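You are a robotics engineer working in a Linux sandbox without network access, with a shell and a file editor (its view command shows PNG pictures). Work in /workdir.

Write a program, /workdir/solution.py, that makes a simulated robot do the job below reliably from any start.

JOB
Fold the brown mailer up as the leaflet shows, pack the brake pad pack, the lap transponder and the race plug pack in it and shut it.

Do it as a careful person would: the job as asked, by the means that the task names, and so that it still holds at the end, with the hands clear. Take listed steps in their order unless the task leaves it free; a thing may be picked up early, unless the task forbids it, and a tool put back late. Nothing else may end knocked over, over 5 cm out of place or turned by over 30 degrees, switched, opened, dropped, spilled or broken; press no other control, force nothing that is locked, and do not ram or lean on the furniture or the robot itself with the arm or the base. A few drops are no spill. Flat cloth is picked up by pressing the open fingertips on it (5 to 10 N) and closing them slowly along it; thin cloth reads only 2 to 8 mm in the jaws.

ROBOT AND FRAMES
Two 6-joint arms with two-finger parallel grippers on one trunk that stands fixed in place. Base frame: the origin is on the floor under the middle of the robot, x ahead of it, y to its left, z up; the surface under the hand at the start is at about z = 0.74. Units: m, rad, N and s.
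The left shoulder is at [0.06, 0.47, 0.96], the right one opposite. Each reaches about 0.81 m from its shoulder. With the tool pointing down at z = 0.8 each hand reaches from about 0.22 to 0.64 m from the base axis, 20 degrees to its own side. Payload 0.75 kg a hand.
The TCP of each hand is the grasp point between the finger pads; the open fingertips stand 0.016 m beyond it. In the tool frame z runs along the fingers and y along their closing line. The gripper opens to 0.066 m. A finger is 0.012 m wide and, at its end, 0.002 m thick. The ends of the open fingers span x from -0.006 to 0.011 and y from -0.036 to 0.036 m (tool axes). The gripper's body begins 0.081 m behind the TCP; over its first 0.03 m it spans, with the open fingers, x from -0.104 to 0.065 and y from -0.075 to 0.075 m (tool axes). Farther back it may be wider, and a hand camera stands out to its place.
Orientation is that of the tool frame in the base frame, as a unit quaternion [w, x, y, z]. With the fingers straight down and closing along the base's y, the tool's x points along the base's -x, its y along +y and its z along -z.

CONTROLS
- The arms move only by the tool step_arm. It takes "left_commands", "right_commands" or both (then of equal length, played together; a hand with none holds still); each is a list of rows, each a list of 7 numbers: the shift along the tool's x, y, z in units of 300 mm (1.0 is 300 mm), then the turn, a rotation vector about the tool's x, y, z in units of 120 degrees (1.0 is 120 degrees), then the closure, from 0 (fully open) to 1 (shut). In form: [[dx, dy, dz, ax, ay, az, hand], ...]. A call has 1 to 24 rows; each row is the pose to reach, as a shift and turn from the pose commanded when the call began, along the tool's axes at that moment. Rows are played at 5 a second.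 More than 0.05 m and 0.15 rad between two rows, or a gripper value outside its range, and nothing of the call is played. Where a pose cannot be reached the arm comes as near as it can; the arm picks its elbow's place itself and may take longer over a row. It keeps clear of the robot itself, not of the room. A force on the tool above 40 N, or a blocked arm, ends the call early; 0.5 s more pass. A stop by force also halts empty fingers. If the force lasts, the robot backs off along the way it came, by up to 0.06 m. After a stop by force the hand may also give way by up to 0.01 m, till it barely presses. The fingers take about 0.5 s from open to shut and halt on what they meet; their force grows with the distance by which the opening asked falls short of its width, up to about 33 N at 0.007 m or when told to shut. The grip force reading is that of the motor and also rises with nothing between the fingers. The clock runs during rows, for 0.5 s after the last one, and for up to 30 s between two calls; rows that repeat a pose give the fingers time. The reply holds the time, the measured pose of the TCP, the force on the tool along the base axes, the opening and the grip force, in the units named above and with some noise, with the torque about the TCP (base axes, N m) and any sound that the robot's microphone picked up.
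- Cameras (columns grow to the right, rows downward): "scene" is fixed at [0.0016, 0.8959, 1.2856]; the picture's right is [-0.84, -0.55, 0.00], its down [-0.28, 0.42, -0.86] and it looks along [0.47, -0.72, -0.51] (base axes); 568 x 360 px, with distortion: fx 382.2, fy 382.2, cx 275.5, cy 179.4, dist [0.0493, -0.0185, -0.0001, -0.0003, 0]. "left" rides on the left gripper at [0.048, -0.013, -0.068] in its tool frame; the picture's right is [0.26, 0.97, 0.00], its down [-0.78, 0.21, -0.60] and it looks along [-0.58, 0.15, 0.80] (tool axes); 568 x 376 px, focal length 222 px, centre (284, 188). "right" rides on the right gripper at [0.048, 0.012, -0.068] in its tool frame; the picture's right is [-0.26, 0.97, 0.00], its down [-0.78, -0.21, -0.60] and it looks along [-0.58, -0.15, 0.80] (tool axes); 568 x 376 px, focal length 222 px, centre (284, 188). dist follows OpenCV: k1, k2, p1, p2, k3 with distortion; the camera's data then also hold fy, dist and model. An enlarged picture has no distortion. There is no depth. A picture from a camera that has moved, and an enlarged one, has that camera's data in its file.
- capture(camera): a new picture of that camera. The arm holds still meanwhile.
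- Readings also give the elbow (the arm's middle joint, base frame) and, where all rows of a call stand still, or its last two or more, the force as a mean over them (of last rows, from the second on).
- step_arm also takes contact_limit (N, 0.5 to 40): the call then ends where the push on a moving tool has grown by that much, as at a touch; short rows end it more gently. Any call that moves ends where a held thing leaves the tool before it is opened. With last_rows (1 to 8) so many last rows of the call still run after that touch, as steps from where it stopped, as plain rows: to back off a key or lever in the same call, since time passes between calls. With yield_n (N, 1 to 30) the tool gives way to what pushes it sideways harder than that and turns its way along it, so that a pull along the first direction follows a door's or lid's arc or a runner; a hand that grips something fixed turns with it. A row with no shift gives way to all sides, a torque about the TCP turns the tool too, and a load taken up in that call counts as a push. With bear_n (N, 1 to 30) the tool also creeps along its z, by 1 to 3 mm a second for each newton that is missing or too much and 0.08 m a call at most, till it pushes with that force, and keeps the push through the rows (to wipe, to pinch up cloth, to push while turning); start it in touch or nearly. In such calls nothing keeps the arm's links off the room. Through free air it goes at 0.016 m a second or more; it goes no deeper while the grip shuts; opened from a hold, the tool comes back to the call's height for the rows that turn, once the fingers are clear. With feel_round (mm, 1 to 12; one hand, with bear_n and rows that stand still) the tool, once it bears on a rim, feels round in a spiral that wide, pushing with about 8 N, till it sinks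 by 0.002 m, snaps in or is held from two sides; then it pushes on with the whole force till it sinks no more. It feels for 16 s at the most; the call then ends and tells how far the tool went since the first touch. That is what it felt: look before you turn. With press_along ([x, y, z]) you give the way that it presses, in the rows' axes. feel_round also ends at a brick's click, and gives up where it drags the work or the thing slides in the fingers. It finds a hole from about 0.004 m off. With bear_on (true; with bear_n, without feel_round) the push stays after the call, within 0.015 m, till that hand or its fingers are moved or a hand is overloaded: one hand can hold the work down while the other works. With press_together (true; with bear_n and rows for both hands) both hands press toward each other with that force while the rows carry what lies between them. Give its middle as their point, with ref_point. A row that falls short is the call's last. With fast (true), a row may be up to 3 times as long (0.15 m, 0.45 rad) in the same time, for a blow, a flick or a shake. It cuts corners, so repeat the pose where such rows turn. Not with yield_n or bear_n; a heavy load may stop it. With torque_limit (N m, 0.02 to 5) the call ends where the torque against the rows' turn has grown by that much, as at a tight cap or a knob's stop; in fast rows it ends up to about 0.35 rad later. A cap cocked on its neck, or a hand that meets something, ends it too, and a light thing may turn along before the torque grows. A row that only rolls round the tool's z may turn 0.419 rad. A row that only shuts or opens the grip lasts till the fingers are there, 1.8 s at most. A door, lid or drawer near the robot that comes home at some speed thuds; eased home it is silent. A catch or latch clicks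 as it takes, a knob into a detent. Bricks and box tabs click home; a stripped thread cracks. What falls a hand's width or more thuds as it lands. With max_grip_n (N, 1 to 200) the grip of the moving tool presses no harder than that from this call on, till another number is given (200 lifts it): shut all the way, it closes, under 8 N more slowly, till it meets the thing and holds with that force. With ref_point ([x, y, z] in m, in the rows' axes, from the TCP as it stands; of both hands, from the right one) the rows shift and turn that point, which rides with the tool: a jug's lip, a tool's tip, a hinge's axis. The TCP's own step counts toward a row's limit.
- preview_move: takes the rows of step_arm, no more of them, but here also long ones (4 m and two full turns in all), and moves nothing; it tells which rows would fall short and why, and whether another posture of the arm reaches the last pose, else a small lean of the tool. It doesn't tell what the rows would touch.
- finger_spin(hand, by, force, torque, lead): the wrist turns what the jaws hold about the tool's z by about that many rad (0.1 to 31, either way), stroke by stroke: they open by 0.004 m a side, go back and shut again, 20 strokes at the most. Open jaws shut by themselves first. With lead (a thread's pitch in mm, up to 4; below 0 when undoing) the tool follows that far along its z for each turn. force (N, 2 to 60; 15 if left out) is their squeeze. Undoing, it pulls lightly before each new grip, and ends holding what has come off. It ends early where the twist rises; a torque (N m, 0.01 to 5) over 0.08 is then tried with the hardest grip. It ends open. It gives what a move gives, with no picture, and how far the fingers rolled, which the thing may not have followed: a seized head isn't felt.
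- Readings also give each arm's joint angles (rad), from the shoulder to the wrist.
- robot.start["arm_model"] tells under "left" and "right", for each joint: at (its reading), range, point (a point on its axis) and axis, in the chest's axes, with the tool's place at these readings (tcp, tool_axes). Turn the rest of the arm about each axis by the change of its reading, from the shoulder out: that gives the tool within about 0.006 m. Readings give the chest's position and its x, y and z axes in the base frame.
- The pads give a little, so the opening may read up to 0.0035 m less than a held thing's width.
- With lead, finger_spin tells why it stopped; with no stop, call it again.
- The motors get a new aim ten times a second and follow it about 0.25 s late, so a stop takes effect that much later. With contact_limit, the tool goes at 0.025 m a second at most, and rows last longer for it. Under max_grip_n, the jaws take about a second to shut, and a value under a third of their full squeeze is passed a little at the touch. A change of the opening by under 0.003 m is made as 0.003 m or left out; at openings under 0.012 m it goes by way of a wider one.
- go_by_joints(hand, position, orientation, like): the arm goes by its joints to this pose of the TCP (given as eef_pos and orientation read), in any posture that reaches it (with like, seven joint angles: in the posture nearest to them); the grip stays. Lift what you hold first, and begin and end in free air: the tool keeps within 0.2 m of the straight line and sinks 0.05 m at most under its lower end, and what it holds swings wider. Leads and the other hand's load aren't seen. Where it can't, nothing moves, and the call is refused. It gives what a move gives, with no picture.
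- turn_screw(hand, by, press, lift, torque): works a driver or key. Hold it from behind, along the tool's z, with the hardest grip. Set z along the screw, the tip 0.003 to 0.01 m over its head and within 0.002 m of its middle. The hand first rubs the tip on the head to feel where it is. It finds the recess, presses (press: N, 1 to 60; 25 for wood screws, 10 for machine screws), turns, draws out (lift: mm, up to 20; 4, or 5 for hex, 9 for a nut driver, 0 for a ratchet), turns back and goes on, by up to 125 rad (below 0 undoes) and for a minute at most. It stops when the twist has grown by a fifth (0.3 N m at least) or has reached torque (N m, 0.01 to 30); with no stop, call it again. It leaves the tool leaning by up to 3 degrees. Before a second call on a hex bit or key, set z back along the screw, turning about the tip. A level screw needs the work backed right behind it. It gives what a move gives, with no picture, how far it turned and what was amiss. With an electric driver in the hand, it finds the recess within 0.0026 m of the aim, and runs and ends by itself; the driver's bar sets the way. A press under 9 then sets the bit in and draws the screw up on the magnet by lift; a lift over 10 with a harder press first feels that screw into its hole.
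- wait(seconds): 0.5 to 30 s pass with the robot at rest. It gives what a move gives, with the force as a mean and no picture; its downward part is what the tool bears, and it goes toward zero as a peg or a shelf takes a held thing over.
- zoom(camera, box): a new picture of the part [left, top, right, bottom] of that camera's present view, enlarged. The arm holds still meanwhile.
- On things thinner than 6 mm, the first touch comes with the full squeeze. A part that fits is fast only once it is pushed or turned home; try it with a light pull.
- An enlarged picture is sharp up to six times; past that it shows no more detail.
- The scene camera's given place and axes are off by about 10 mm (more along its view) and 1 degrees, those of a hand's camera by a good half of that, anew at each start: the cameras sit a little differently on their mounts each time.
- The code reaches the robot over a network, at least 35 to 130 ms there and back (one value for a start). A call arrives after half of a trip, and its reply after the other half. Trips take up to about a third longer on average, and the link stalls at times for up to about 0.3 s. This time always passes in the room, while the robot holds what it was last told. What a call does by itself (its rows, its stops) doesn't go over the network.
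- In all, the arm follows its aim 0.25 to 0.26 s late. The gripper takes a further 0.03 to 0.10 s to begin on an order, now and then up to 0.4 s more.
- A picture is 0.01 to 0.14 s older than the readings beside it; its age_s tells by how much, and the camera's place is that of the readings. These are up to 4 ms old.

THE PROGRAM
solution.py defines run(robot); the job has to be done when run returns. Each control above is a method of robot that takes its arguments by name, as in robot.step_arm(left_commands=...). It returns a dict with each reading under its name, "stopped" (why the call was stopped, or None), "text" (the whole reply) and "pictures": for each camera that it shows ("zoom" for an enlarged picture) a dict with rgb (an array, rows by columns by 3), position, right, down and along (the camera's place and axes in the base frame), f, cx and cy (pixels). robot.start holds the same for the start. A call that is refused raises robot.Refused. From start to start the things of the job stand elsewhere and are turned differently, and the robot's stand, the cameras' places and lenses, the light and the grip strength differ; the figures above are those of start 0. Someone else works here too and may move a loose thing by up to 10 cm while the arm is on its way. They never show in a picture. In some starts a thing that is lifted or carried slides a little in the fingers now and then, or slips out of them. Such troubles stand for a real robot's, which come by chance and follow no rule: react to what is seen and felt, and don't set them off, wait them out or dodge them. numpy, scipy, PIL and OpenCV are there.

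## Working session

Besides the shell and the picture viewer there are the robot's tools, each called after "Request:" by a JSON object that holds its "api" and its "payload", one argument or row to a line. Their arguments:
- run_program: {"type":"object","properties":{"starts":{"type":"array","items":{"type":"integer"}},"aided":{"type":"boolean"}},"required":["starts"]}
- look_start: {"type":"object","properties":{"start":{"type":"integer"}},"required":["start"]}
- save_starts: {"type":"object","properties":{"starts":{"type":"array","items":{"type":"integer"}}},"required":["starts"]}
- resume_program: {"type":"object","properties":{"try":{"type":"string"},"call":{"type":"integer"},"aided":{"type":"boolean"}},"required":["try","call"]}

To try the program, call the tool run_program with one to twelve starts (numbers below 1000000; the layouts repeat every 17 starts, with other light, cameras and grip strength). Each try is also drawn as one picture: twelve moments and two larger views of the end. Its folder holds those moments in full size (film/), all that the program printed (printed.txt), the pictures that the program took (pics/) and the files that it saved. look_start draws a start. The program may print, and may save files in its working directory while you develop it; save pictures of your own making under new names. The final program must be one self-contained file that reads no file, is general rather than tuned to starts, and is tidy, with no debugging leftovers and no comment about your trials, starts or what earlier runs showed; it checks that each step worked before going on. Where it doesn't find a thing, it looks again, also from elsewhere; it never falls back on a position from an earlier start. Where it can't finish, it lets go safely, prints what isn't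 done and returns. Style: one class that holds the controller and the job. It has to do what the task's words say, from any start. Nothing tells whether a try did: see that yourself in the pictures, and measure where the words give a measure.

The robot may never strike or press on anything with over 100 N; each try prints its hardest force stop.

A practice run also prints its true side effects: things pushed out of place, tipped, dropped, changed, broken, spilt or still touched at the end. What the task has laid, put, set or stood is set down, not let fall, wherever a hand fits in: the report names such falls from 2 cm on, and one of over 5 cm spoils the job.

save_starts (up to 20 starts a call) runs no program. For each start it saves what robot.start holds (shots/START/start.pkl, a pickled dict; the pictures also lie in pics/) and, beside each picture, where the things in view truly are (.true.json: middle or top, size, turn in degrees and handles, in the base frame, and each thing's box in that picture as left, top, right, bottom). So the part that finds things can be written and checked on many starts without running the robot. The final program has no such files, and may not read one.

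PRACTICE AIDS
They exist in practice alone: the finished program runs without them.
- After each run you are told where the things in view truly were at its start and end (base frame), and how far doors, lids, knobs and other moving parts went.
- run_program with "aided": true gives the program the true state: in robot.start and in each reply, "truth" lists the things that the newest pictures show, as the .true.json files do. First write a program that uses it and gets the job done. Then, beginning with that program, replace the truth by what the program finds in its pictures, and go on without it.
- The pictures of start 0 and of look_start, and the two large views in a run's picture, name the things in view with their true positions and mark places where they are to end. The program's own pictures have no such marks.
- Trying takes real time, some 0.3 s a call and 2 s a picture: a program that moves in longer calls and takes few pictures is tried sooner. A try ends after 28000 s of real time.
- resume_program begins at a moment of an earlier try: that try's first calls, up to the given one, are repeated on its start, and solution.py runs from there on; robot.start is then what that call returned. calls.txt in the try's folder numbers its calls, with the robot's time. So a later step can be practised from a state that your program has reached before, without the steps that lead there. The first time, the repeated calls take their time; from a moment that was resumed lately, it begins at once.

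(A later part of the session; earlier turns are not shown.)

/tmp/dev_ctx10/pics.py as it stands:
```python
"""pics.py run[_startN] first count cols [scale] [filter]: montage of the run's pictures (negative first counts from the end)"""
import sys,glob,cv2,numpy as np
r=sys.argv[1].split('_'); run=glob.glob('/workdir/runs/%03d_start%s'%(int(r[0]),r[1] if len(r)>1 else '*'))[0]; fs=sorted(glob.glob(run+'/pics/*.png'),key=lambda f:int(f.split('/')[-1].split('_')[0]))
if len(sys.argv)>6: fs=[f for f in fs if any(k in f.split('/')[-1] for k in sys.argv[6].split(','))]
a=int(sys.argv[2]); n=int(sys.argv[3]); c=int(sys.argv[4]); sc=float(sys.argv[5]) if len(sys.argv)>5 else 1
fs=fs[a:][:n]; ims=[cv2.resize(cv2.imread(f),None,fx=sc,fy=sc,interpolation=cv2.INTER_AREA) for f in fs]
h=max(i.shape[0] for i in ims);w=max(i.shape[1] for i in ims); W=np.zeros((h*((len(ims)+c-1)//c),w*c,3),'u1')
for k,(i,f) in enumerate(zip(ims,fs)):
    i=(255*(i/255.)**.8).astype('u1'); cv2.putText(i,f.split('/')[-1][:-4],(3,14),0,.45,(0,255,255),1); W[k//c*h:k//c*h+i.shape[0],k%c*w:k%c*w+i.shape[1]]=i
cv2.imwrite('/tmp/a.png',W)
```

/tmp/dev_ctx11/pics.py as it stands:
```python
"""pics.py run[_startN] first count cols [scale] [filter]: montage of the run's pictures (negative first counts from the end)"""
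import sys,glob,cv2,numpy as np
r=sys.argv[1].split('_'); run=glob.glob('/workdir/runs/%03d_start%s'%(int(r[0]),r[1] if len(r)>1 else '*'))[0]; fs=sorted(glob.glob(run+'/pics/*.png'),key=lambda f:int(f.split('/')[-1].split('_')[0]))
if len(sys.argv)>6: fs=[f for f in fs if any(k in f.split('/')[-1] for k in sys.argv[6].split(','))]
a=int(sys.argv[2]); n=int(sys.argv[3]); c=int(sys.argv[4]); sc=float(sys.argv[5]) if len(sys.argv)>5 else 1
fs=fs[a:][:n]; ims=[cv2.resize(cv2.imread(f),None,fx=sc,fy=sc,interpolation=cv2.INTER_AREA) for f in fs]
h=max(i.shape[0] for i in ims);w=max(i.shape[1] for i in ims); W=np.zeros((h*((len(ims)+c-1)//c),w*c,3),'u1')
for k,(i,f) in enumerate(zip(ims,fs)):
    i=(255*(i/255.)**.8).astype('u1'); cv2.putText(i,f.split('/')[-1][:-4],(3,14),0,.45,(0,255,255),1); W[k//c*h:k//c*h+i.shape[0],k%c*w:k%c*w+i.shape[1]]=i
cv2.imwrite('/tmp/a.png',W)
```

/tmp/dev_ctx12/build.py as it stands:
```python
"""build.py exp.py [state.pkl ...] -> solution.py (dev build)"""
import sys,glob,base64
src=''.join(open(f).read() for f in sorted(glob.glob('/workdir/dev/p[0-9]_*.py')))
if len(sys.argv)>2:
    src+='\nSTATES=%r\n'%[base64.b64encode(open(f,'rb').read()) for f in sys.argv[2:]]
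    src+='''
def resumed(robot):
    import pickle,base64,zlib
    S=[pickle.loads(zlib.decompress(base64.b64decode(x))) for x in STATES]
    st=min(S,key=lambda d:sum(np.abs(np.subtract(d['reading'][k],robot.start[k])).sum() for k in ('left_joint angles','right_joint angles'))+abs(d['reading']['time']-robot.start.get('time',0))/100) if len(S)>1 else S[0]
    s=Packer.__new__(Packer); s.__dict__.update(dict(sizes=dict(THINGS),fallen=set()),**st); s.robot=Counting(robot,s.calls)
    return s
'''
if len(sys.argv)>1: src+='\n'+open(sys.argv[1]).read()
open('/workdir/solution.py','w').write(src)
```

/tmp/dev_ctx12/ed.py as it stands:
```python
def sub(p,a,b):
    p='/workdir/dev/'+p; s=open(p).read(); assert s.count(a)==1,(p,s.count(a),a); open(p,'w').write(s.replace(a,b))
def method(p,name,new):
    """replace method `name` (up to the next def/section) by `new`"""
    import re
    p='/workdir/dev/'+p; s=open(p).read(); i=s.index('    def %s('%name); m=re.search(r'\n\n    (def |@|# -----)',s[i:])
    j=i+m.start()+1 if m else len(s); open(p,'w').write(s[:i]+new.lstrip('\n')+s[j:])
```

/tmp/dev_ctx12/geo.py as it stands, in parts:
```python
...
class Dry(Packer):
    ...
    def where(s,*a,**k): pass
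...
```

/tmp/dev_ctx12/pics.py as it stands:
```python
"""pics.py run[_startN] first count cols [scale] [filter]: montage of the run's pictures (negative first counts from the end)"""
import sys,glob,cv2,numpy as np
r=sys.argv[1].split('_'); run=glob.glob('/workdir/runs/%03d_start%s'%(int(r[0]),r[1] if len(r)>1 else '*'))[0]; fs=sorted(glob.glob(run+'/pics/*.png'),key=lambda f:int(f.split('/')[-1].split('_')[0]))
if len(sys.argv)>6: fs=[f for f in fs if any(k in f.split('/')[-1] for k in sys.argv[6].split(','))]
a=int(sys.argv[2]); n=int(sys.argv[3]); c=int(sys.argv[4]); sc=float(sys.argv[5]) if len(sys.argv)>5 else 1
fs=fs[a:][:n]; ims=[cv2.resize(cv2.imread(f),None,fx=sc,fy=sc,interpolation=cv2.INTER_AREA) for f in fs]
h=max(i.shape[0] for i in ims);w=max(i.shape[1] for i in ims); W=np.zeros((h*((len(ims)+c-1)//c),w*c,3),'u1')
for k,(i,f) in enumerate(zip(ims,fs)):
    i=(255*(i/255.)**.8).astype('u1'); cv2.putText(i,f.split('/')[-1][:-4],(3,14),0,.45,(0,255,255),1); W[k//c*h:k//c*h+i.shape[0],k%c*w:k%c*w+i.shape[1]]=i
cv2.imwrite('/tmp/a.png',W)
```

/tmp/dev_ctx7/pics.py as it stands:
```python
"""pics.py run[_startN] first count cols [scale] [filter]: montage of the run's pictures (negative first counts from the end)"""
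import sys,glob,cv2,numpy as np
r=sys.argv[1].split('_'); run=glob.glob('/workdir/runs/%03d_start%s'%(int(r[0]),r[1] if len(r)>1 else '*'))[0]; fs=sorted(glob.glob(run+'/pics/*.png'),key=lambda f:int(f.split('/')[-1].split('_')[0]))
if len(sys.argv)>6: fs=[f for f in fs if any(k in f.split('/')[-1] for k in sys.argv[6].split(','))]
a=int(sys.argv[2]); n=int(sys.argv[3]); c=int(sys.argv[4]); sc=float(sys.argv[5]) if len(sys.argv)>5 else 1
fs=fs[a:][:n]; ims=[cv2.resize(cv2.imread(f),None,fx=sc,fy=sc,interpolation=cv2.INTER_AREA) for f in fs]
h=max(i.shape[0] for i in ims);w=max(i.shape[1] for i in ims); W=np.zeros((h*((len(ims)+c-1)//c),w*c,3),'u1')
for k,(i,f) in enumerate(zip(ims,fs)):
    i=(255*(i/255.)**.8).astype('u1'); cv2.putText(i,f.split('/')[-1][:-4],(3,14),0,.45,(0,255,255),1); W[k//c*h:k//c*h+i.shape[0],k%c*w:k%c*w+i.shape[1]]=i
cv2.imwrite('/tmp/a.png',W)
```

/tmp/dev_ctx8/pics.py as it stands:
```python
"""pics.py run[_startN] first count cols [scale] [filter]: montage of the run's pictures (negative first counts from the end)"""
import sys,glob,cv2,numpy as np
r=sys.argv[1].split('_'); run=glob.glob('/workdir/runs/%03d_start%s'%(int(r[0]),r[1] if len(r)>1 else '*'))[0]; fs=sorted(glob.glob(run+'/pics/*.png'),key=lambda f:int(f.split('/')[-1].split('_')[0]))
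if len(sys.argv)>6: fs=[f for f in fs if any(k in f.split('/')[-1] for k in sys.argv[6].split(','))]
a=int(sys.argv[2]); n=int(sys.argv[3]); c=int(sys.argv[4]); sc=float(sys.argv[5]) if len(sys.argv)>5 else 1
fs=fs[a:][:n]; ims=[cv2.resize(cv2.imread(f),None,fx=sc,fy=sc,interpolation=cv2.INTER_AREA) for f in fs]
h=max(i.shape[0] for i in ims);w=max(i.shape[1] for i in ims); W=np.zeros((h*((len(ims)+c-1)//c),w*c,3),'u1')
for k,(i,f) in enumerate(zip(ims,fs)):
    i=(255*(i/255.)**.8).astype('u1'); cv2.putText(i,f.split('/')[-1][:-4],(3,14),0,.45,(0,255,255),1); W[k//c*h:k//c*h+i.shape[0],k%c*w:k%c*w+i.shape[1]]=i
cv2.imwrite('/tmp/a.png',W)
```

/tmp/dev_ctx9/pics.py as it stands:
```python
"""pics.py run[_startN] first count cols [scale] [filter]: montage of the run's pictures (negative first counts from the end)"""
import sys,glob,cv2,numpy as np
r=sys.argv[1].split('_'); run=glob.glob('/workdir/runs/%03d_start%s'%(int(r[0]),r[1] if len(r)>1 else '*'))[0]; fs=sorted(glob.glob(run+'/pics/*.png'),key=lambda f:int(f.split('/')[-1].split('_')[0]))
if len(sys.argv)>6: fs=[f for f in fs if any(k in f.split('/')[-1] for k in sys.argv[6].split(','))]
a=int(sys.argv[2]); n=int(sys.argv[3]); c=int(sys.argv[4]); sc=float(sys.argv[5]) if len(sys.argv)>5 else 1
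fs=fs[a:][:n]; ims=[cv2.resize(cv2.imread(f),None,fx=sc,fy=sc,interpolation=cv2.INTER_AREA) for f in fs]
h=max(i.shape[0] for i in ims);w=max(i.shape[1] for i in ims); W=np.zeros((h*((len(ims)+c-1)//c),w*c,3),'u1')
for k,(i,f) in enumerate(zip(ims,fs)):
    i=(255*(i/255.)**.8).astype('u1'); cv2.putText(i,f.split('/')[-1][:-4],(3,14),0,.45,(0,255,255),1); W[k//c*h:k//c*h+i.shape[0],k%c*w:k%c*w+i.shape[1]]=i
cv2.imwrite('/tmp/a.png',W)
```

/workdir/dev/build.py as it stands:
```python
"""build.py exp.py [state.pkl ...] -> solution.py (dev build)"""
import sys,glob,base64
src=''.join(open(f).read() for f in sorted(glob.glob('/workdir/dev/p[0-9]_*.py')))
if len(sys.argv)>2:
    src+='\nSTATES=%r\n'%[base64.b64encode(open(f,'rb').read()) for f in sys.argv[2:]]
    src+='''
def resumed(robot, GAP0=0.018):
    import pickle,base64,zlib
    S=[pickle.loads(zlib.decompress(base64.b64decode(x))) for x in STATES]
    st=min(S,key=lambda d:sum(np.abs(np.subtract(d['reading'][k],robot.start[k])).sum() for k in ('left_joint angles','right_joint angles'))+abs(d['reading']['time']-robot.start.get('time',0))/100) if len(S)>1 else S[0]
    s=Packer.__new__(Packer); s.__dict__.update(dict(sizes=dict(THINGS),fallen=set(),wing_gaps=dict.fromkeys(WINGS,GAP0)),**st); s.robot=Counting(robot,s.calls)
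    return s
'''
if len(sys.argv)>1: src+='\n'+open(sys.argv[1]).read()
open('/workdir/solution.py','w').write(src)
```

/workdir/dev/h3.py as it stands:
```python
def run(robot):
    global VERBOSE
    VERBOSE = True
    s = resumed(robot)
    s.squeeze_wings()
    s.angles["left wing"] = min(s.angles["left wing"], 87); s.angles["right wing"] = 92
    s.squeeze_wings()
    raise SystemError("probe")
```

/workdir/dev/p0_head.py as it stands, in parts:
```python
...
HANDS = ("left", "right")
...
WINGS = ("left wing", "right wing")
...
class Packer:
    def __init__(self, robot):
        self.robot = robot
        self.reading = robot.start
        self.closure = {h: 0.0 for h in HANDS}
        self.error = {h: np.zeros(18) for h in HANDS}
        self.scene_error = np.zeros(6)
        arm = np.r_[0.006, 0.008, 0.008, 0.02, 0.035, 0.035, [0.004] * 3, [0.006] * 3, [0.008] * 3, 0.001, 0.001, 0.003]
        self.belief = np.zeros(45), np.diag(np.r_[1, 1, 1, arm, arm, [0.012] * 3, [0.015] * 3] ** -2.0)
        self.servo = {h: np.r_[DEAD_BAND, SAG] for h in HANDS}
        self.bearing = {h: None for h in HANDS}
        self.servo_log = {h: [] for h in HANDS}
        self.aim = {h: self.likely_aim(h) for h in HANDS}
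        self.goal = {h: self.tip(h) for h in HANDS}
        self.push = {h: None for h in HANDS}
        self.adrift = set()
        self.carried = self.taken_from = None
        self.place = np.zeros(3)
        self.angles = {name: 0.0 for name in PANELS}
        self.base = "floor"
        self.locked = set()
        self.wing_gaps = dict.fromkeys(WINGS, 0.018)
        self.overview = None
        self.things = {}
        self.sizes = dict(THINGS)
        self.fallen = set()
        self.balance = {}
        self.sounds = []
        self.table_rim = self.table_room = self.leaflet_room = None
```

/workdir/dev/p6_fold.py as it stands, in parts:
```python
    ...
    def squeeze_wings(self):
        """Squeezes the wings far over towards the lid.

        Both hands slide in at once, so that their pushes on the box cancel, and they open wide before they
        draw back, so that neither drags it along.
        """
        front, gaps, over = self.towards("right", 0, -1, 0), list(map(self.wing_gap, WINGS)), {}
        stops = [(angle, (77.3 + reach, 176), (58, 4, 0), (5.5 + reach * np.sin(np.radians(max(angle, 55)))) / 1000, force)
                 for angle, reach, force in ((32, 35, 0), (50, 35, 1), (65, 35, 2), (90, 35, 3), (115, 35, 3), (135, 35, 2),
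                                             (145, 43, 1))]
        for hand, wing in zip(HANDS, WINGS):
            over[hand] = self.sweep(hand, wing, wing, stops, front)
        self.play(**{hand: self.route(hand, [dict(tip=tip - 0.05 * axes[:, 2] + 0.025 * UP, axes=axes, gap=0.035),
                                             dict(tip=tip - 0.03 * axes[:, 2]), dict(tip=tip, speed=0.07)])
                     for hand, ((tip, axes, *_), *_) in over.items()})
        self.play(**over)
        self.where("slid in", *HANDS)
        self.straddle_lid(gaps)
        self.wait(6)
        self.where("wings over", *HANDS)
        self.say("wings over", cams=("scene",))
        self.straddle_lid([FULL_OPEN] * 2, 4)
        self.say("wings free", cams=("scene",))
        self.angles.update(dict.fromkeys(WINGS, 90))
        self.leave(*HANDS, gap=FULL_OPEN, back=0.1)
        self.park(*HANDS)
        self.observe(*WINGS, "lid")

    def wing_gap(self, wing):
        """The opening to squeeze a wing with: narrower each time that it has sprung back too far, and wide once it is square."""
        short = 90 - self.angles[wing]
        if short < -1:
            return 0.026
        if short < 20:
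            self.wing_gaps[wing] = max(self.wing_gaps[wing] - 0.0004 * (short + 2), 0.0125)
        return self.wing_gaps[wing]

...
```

Request:
{"api": "resume_program", "payload": {
  "try": "072_start2043",
  "call": 437,
  "aided": true
}}

```text
start 2043: the program crashed; ended at 804 s after 24 calls; force stops 0; side effects: none; picture: runs/074_start2043/film.png
truly, at the start (base frame, m): brown mailer middle [0.341, -0.123, 0.741], turned -81.0 degrees; brake pad pack middle [0.424, 0.207, 0.748], turned -102.0 degrees; brown mailer inside top [0.345, -0.122, 0.743], turned -81.0 degrees; lap transponder middle [0.396, -0.424, 0.749], turned -158.0 degrees; race plug pack middle [0.521, -0.366, 0.751], turned 149.0 degrees; brown mailer left outer wall middle [0.323, -0.006, 0.741], turned to -0.0 degrees (shut 90.0, open 0.0); brown mailer left wall top middle [0.318, 0.026, 0.741], turned to 0.0 degrees (shut 90.0, open 0.0); brown mailer left back ear middle [0.405, -0.003, 0.741], turned to 0.0 degrees (shut 90.0, open 0.0); brown mailer left inner wall middle [0.313, 0.058, 0.741], turned to 0.0 degrees (shut 90.0, open 0.0); brown mailer left front ear middle [0.243, -0.028, 0.741], turned to -0.0 degrees (shut 90.0, open 0.0); brown mailer back wall middle [0.423, -0.11, 0.741], turned to -0.0 degrees (shut 90.0, open 0.0); brown mailer left lid wing middle [0.49, 0.0, 0.741], turned to 0.0 degrees (shut 90.0, open 0.0); brown mailer front wall middle [0.259, -0.135, 0.741], turned to 0.0 degrees (shut 90.0, open 0.0); brown mailer lid middle [0.504, -0.098, 0.741], turned to -0.0 degrees (shut 90.0, open 0.0); brown mailer right inner wall middle [0.368, -0.304, 0.741], turned to 0.0 degrees (shut 90.0, open 0.0); brown mailer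 right back ear middle [0.438, -0.218, 0.741], turned to 0.0 degrees (shut 90.0, open 0.0)
truly, at the end (base frame, m): brown mailer middle [0.388, -0.038, 0.741], turned -88.0 degrees; brake pad pack middle [0.391, 0.005, 0.751], turned 180.0 degrees; brown mailer inside top [0.392, -0.038, 0.743], turned -88.0 degrees; lap transponder middle [0.391, -0.082, 0.752], turned 1.0 degrees; race plug pack middle [0.39, -0.042, 0.754], turned 2.0 degrees; brown mailer right lid wing middle [0.419, -0.113, 0.852], turned to 92.3 degrees (shut 90.0, open 0.0); brown mailer right wall top middle [0.391, -0.123, 0.801], turned to 80.7 degrees (shut 90.0, open 0.0); brown mailer right outer wall middle [0.391, -0.126, 0.771], turned to 89.6 degrees (shut 90.0, open 0.0); brown mailer right inner wall middle [0.391, -0.119, 0.773], turned to 98.5 degrees (shut 90.0, open 0.0); brown mailer left lid wing middle [0.413, 0.039, 0.852], turned to 91.8 degrees (shut 90.0, open 0.0); brown mailer tuck flap middle [0.432, -0.036, 0.931], turned to -0.0 degrees (shut 90.0, open 0.0); brown mailer left wall top middle [0.384, 0.047, 0.801], turned to 80.4 degrees (shut 90.0, open 0.0); brown mailer lid middle [0.438, -0.036, 0.853], turned to 3.7 degrees (shut 90.0, open 0.0); brown mailer left outer wall middle [0.384, 0.05, 0.771], turned to 89.6 degrees (shut 90.0, open 0.0); brown mailer left inner wall middle [0.384, 0.043, 0.773], turned to 98.8 degrees (shut 90.0, open 0.0); brown mailer left back ear middle [0.414, 0.048, 0.769], turned to 89.5 degrees (shut 90.0, open 0.0)
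truly, parts that move: brown mailer left outer wall turns from 90 (shut) to 0 (open) degrees: -0 at the start, -0 to 90.4 on the way, 89.6 at the end; brown mailer left wall top turns from 90 (shut) to 0 (open) degrees: 0 at the start, -0.4 to 98 on the way, 80.4 at the end; brown mailer left back ear turns from 90 (shut) to 0 (open) degrees: 0 at the start, -29.3 to 163.2 on the way, 89.5 at the end; brown mailer left inner wall turns from 90 (shut) to 0 (open) degrees: 0 at the start, 0 to 100.7 on the way, 98.8 at the end; brown mailer left front ear turns from 90 (shut) to 0 (open) degrees: -0 at the start, -40 to 158.8 on the way, 89.5 at the end; brown mailer back wall turns from 90 (shut) to 0 (open) degrees: -0 at the start, -0 to 148.7 on the way, 90.3 at the end; brown mailer left lid wing turns from 90 (shut) to 0 (open) degrees: 0 at the start, -0.6 to 155.3 on the way, 91.8 at the end; brown mailer front wall turns from 90 (shut) to 0 (open) degrees: 0 at the start, 0 to 149.8 on the way, 89.2 at the end
Traceback (most recent call last):
  File "solution.py", line 2206, in run
    raise SystemError("probe")
SystemError: probe
```

```bash
cd /workdir && cat runs/074*/log.txt; python3 dev/pics.py 74 0 12 4 0.8 scene,zoom
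```

```text
   slid in #439 l [-51.5  41.8 120.9]/[-7.7  3.5 -1.4] g29.9 F[-8. -7.  2.] r [ 47.7  44.1 123.5]/[3.8 5.8 1.2] g29.9 F[ 7. -7.  3.]
   wings over #441 l [-48.2  43.5 121.4]/[-6.2  0.7 -1.2] g16.7 F[-5. -4.  2.] r [ 44.3  45.9 123.6]/[2.3 3.1 1. ] g18.0 F[ 5. -8.  3.]
[wings over t=772 #442] LW=155.3 lid=4.3 RW=160.2 | M [5. 3. 1.] 0.2 t0 | l [-48.  44. 121.]/[-6.2  0.7 -1.2] r [ 44.  46. 124.]/[2.3 3.1 1. ]
[wings free t=774 #444] LW=91.7 RW=92.1 | M [5. 4. 1.] 0.2 t0 | l [-45.  20. 117.]/[-3.2 -3.1 -4.6] r [ 43.  23. 119.]/[ 1.2  0.6 -1.8]
[obs t=778 #449] q0.93 moved [ 2. -1.  0.] lid=4 tuck=1 LW=93 RW=93 | 
   slid in #451 l [-51.8  39.6 120.6]/[-8.   3.  -1.5] g29.9 F[-6. -7.  3.] r [ 43.8  36.7 123.1]/[-0.1  0.2  1.1] g32.0 F[ 5. -8.  3.]
   wings over #453 l [-46.6  41.1 121. ]/[-4.6 -0.9 -1.6] g16.0 F[-6. -8.  3.] r [ 42.   38.3 123.5]/[0.  1.2 1.3] g26.2 F[ 4. -5.  4.]
[wings over t=798 #454] back=90.3 LW=99.8 lid=3.0 RW=148.7 | M [35.  1.  1.] 0.8 t0 | l [-47.  41. 121.]/[-4.6 -0.9 -1.6] r [ 42.  38. 124.]/[0.  1.2 1.3]
[wings free t=800 #456] LW=91.8 lid=3.7 RW=92.3 | M [35.  1.  1.] 0.8 t0 | l [-45.  18. 117.]/[-2.6 -3.4 -3.9] r [ 42.  22. 119.]/[-0.2  0.8 -2.3]
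[obs t=804 #461] q0.92 moved [ -0. -32.   1.] lid=3 LW=96(92) RW=91 | 
```

```bash
cd /workdir && python3 - <<'E'
exec(open('/workdir/dev/ed.py').read())
sub('p6_fold.py','''        stops = [(angle, (77.3 + reach, 176), (58, 4, 0), (5.5 + reach * np.sin(np.radians(max(angle, 55)))) / 1000, force)
                 for angle, reach, force in ((32, 35, 0), (50, 35, 1), (65, 35, 2), (90, 35, 3), (115, 35, 3), (135, 35, 2),
                                             (145, 43, 1))]
''','''        stops = [(angle, (u, 176), (58, 4, 0), gap, force)
                 for angle, u, gap, force in ((32, 112, 0.035, 0), (50, 112, 0.04, 1), (65, 112, 0.05, 2), (90, 112, 0.052, 3),
                                              (110, 112, 0.048, 3), (135, 112, 0.031, 2), (145, 120, 0.03, 1))]
''')
E
python3 dev/build.py dev/h3.py runs/072_start2043/s437.pkl
```

```text
(no output)
```

Request:
{"api": "resume_program", "payload": {
  "try": "072_start2043",
  "call": 437,
  "aided": true
}}

```text
start 2043: the program crashed; ended at 804 s after 24 calls; force stops 0; side effects: none; picture: runs/075_start2043/film.png
truly, at the start (base frame, m): brown mailer middle [0.341, -0.123, 0.741], turned -81.0 degrees; brake pad pack middle [0.424, 0.207, 0.748], turned -102.0 degrees; brown mailer inside top [0.345, -0.122, 0.743], turned -81.0 degrees; lap transponder middle [0.396, -0.424, 0.749], turned -158.0 degrees; race plug pack middle [0.521, -0.366, 0.751], turned 149.0 degrees; brown mailer left outer wall middle [0.323, -0.006, 0.741], turned to -0.0 degrees (shut 90.0, open 0.0); brown mailer left wall top middle [0.318, 0.026, 0.741], turned to 0.0 degrees (shut 90.0, open 0.0); brown mailer left back ear middle [0.405, -0.003, 0.741], turned to 0.0 degrees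 (shut 90.0, open 0.0); brown mailer left inner wall middle [0.313, 0.058, 0.741], turned to 0.0 degrees (shut 90.0, open 0.0); brown mailer left front ear middle [0.243, -0.028, 0.741], turned to -0.0 degrees (shut 90.0, open 0.0); brown mailer back wall middle [0.423, -0.11, 0.741], turned to -0.0 degrees (shut 90.0, open 0.0); brown mailer left lid wing middle [0.49, 0.0, 0.741], turned to 0.0 degrees (shut 90.0, open 0.0); brown mailer front wall middle [0.259, -0.135, 0.741], turned to 0.0 degrees (shut 90.0, open 0.0); brown mailer lid middle [0.504, -0.098, 0.741], turned to -0.0 degrees (shut 90.0, open 0.0); brown mailer right inner wall middle [0.368, -0.304, 0.741], turned to 0.0 degrees (shut 90.0, open 0.0); brown mailer right back ear middle [0.438, -0.218, 0.741], turned to 0.0 degrees (shut 90.0, open 0.0)
truly, at the end (base frame, m): brown mailer middle [0.387, -0.009, 0.741], turned -86.0 degrees; brake pad pack middle [0.389, 0.033, 0.751], turned -178.0 degrees; brown mailer inside top [0.391, -0.009, 0.743], turned -86.0 degrees; lap transponder middle [0.394, -0.053, 0.752], turned 4.0 degrees; race plug pack middle [0.39, -0.014, 0.754], turned 4.0 degrees; brown mailer right lid wing middle [0.421, -0.083, 0.852], turned to 94.1 degrees (shut 90.0, open 0.0); brown mailer left lid wing middle [0.411, 0.068, 0.852], turned to 92.2 degrees (shut 90.0, open 0.0); brown mailer right wall top middle [0.393, -0.095, 0.801], turned to 80.7 degrees (shut 90.0, open 0.0); brown mailer left wall top middle [0.382, 0.076, 0.801], turned to 80.4 degrees (shut 90.0, open 0.0); brown mailer right outer wall middle [0.393, -0.098, 0.771], turned to 89.6 degrees (shut 90.0, open 0.0); brown mailer left outer wall middle [0.382, 0.079, 0.771], turned to 89.6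 degrees (shut 90.0, open 0.0); brown mailer right inner wall middle [0.392, -0.091, 0.773], turned to 98.5 degrees (shut 90.0, open 0.0); brown mailer left inner wall middle [0.382, 0.072, 0.773], turned to 98.8 degrees (shut 90.0, open 0.0); brown mailer left back ear middle [0.412, 0.077, 0.77], turned to 89.5 degrees (shut 90.0, open 0.0); brown mailer tuck flap middle [0.432, -0.007, 0.931], turned to -0.0 degrees (shut 90.0, open 0.0); brown mailer lid middle [0.437, -0.006, 0.853], turned to 4.0 degrees (shut 90.0, open 0.0)
truly, parts that move: brown mailer left outer wall turns from 90 (shut) to 0 (open) degrees: -0 at the start, -0 to 89.6 on the way, 89.6 at the end; brown mailer left wall top turns from 90 (shut) to 0 (open) degrees: 0 at the start, 0 to 80.4 on the way, 80.4 at the end; brown mailer left back ear turns from 90 (shut) to 0 (open) degrees: 0 at the start, 0 to 89.5 on the way, 89.5 at the end; brown mailer left inner wall turns from 90 (shut) to 0 (open) degrees: 0 at the start, 0 to 98.9 on the way, 98.8 at the end; brown mailer left front ear turns from 90 (shut) to 0 (open) degrees: -0 at the start, -0 to 89.5 on the way, 89.5 at the end; brown mailer back wall turns from 90 (shut) to 0 (open) degrees: -0 at the start, -0 to -0 on the way, -0 at the end; brown mailer left lid wing turns from 90 (shut) to 0 (open) degrees: 0 at the start, 0 to 156.9 on the way, 92.2 at the end; brown mailer front wall turns from 90 (shut) to 0 (open) degrees: 0 at the start, 0 to 0 on the way, 0 at the end
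Traceback (most recent call last):
  File "solution.py", line 2206, in run
    raise SystemError("probe")
SystemError: probe
```

```bash
cd /workdir && cat runs/075*/log.txt; for d in 069_204 069_206 069_211 065_114 072_2047; do grep -B1 "wings over" data/$d/log.txt | head -1 | cut -c1-60; done; ls runs | tail -30 | tr '\n' ' '
```

```text
   slid in #439 l [-50.4  40.8 119.9]/[-6.3  2.4 -2.4] g30.6 F[-5. -6.  3.] r [ 46.8  44.3 122.1]/[ 2.7  5.9 -0.2] g28.6 F[ 7. -7.  2.]
   wings over #441 l [-48.6  42.7 120.3]/[-6.6 -0.1 -2.3] g17.0 F[-7. -8.  2.] r [ 44.7  46.4 122.5]/[ 2.7  3.6 -0.1] g16.7 F[ 6. -9.  2.]
[wings over t=772 #442] LW=154.5 RW=159.4 | M [6. 4. 1.] 1.2 t0 | l [-49.  43. 120.]/[-6.6 -0.1 -2.3] r [ 45.  46. 123.]/[ 2.7  3.6 -0.1]
[wings free t=774 #444] LW=91.1 lid=4.1 RW=94.1 | M [6. 4. 1.] 2.2 t0 | l [-46.  19. 116.]/[-4.4 -3.7 -5. ] r [ 44.  24. 119.]/[ 1.6  1.  -2.3]
[obs t=778 #449] q0.92 moved [ 3. -2.  2.] lid=5 LW=94(91) RW=95 | 
   slid in #451 l [-49.9  36.7 119.7]/[-5.7  1.5 -1.7] g28.9 F[-7. -7.  3.] r [ 44.8  37.9 121.6]/[0.6 2.7 0.2] g30.3 F[ 5. -8.  3.]
   wings over #453 l [-45.6  40.8 120.7]/[-3.6  0.1 -1.7] g16.3 F[-6. -8.  3.] r [ 43.   38.1 121.5]/[ 1.   2.3 -0.3] g26.5 F[ 6. -8.  3.]
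[wings over t=798 #454] LW=156.9 lid=3.6 RW=149.2 | M [ 6. -0.  1.] 1.1 t0 | l [-46.  41. 121.]/[-3.6  0.1 -1.7] r [ 43.  38. 122.]/[ 1.   2.3 -0.3]
[wings free t=800 #456] LW=92.2 RW=94.1 | M [ 7. -0.  1.] 1.1 t0 | l [-45.  17. 116.]/[-3.3 -3.1 -4.4] r [ 43.  20. 119.]/[ 1.2 -0.3 -1.6]
[obs t=804 #461] q0.93 moved [-1. -3.  1.] lid=4 LW=93 RW=94 | 
[obs t=853 #486] q0.86 moved [4. 0. 1.] lid=4 LW=47 RW=51 | 
[obs t=804 #450] q0.88 moved [ 5. -2.  0.] lid=4 LW=48 RW=50
[obs t=800 #445] q0.85 moved [ 5. -1.  2.] lid=5 LW=48 RW=52
[obs t=724 #421] q0.87 moved [ 4. -0.  1.] lid=3 LW=48 RW=50
[obs t=755 #411] q0.84 moved [ 5. -1. -0.] lid=6 LW=49 RW=49
069_start205 069_start206 069_start207 069_start208 069_start209 069_start210 069_start211 069_start212 070_start1012 070_start1013 070_start1014 070_start1015 070_start1016 070_start1017 070_start1018 070_start1019 070_start1020 070_start1021 071_start1019 072_start1019 072_start2042 072_start2043 072_start2044 072_start2045 072_start2046 072_start2047 072_start2048 073_start2043 074_start2043 075_start2043 
```

```bash
cd /workdir && python3 - <<'E'
exec(open('/workdir/dev/ed.py').read())
sub('p6_fold.py',"0.0004 * (short + 2), 0.0125)","0.0005 * (short + 3), 0.0125)")
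sub('p0_head.py',"dict.fromkeys(WINGS, 0.018)","dict.fromkeys(WINGS, 0.0187)")
sub('p6_fold.py','''        self.where("slid in", *HANDS)\n''','')
sub('p6_fold.py','''        self.say("wings over", cams=("scene",))\n''','')
sub('p6_fold.py','''        self.say("wings free", cams=("scene",))\n''','')
E
sed -i 's/GAP0=0.018)/GAP0=0.0187)/' dev/build.py; python3 dev/build.py dev/f3.py; python3 -c "import ast;ast.parse(open('solution.py').read())"
```

```text
(no output)
```

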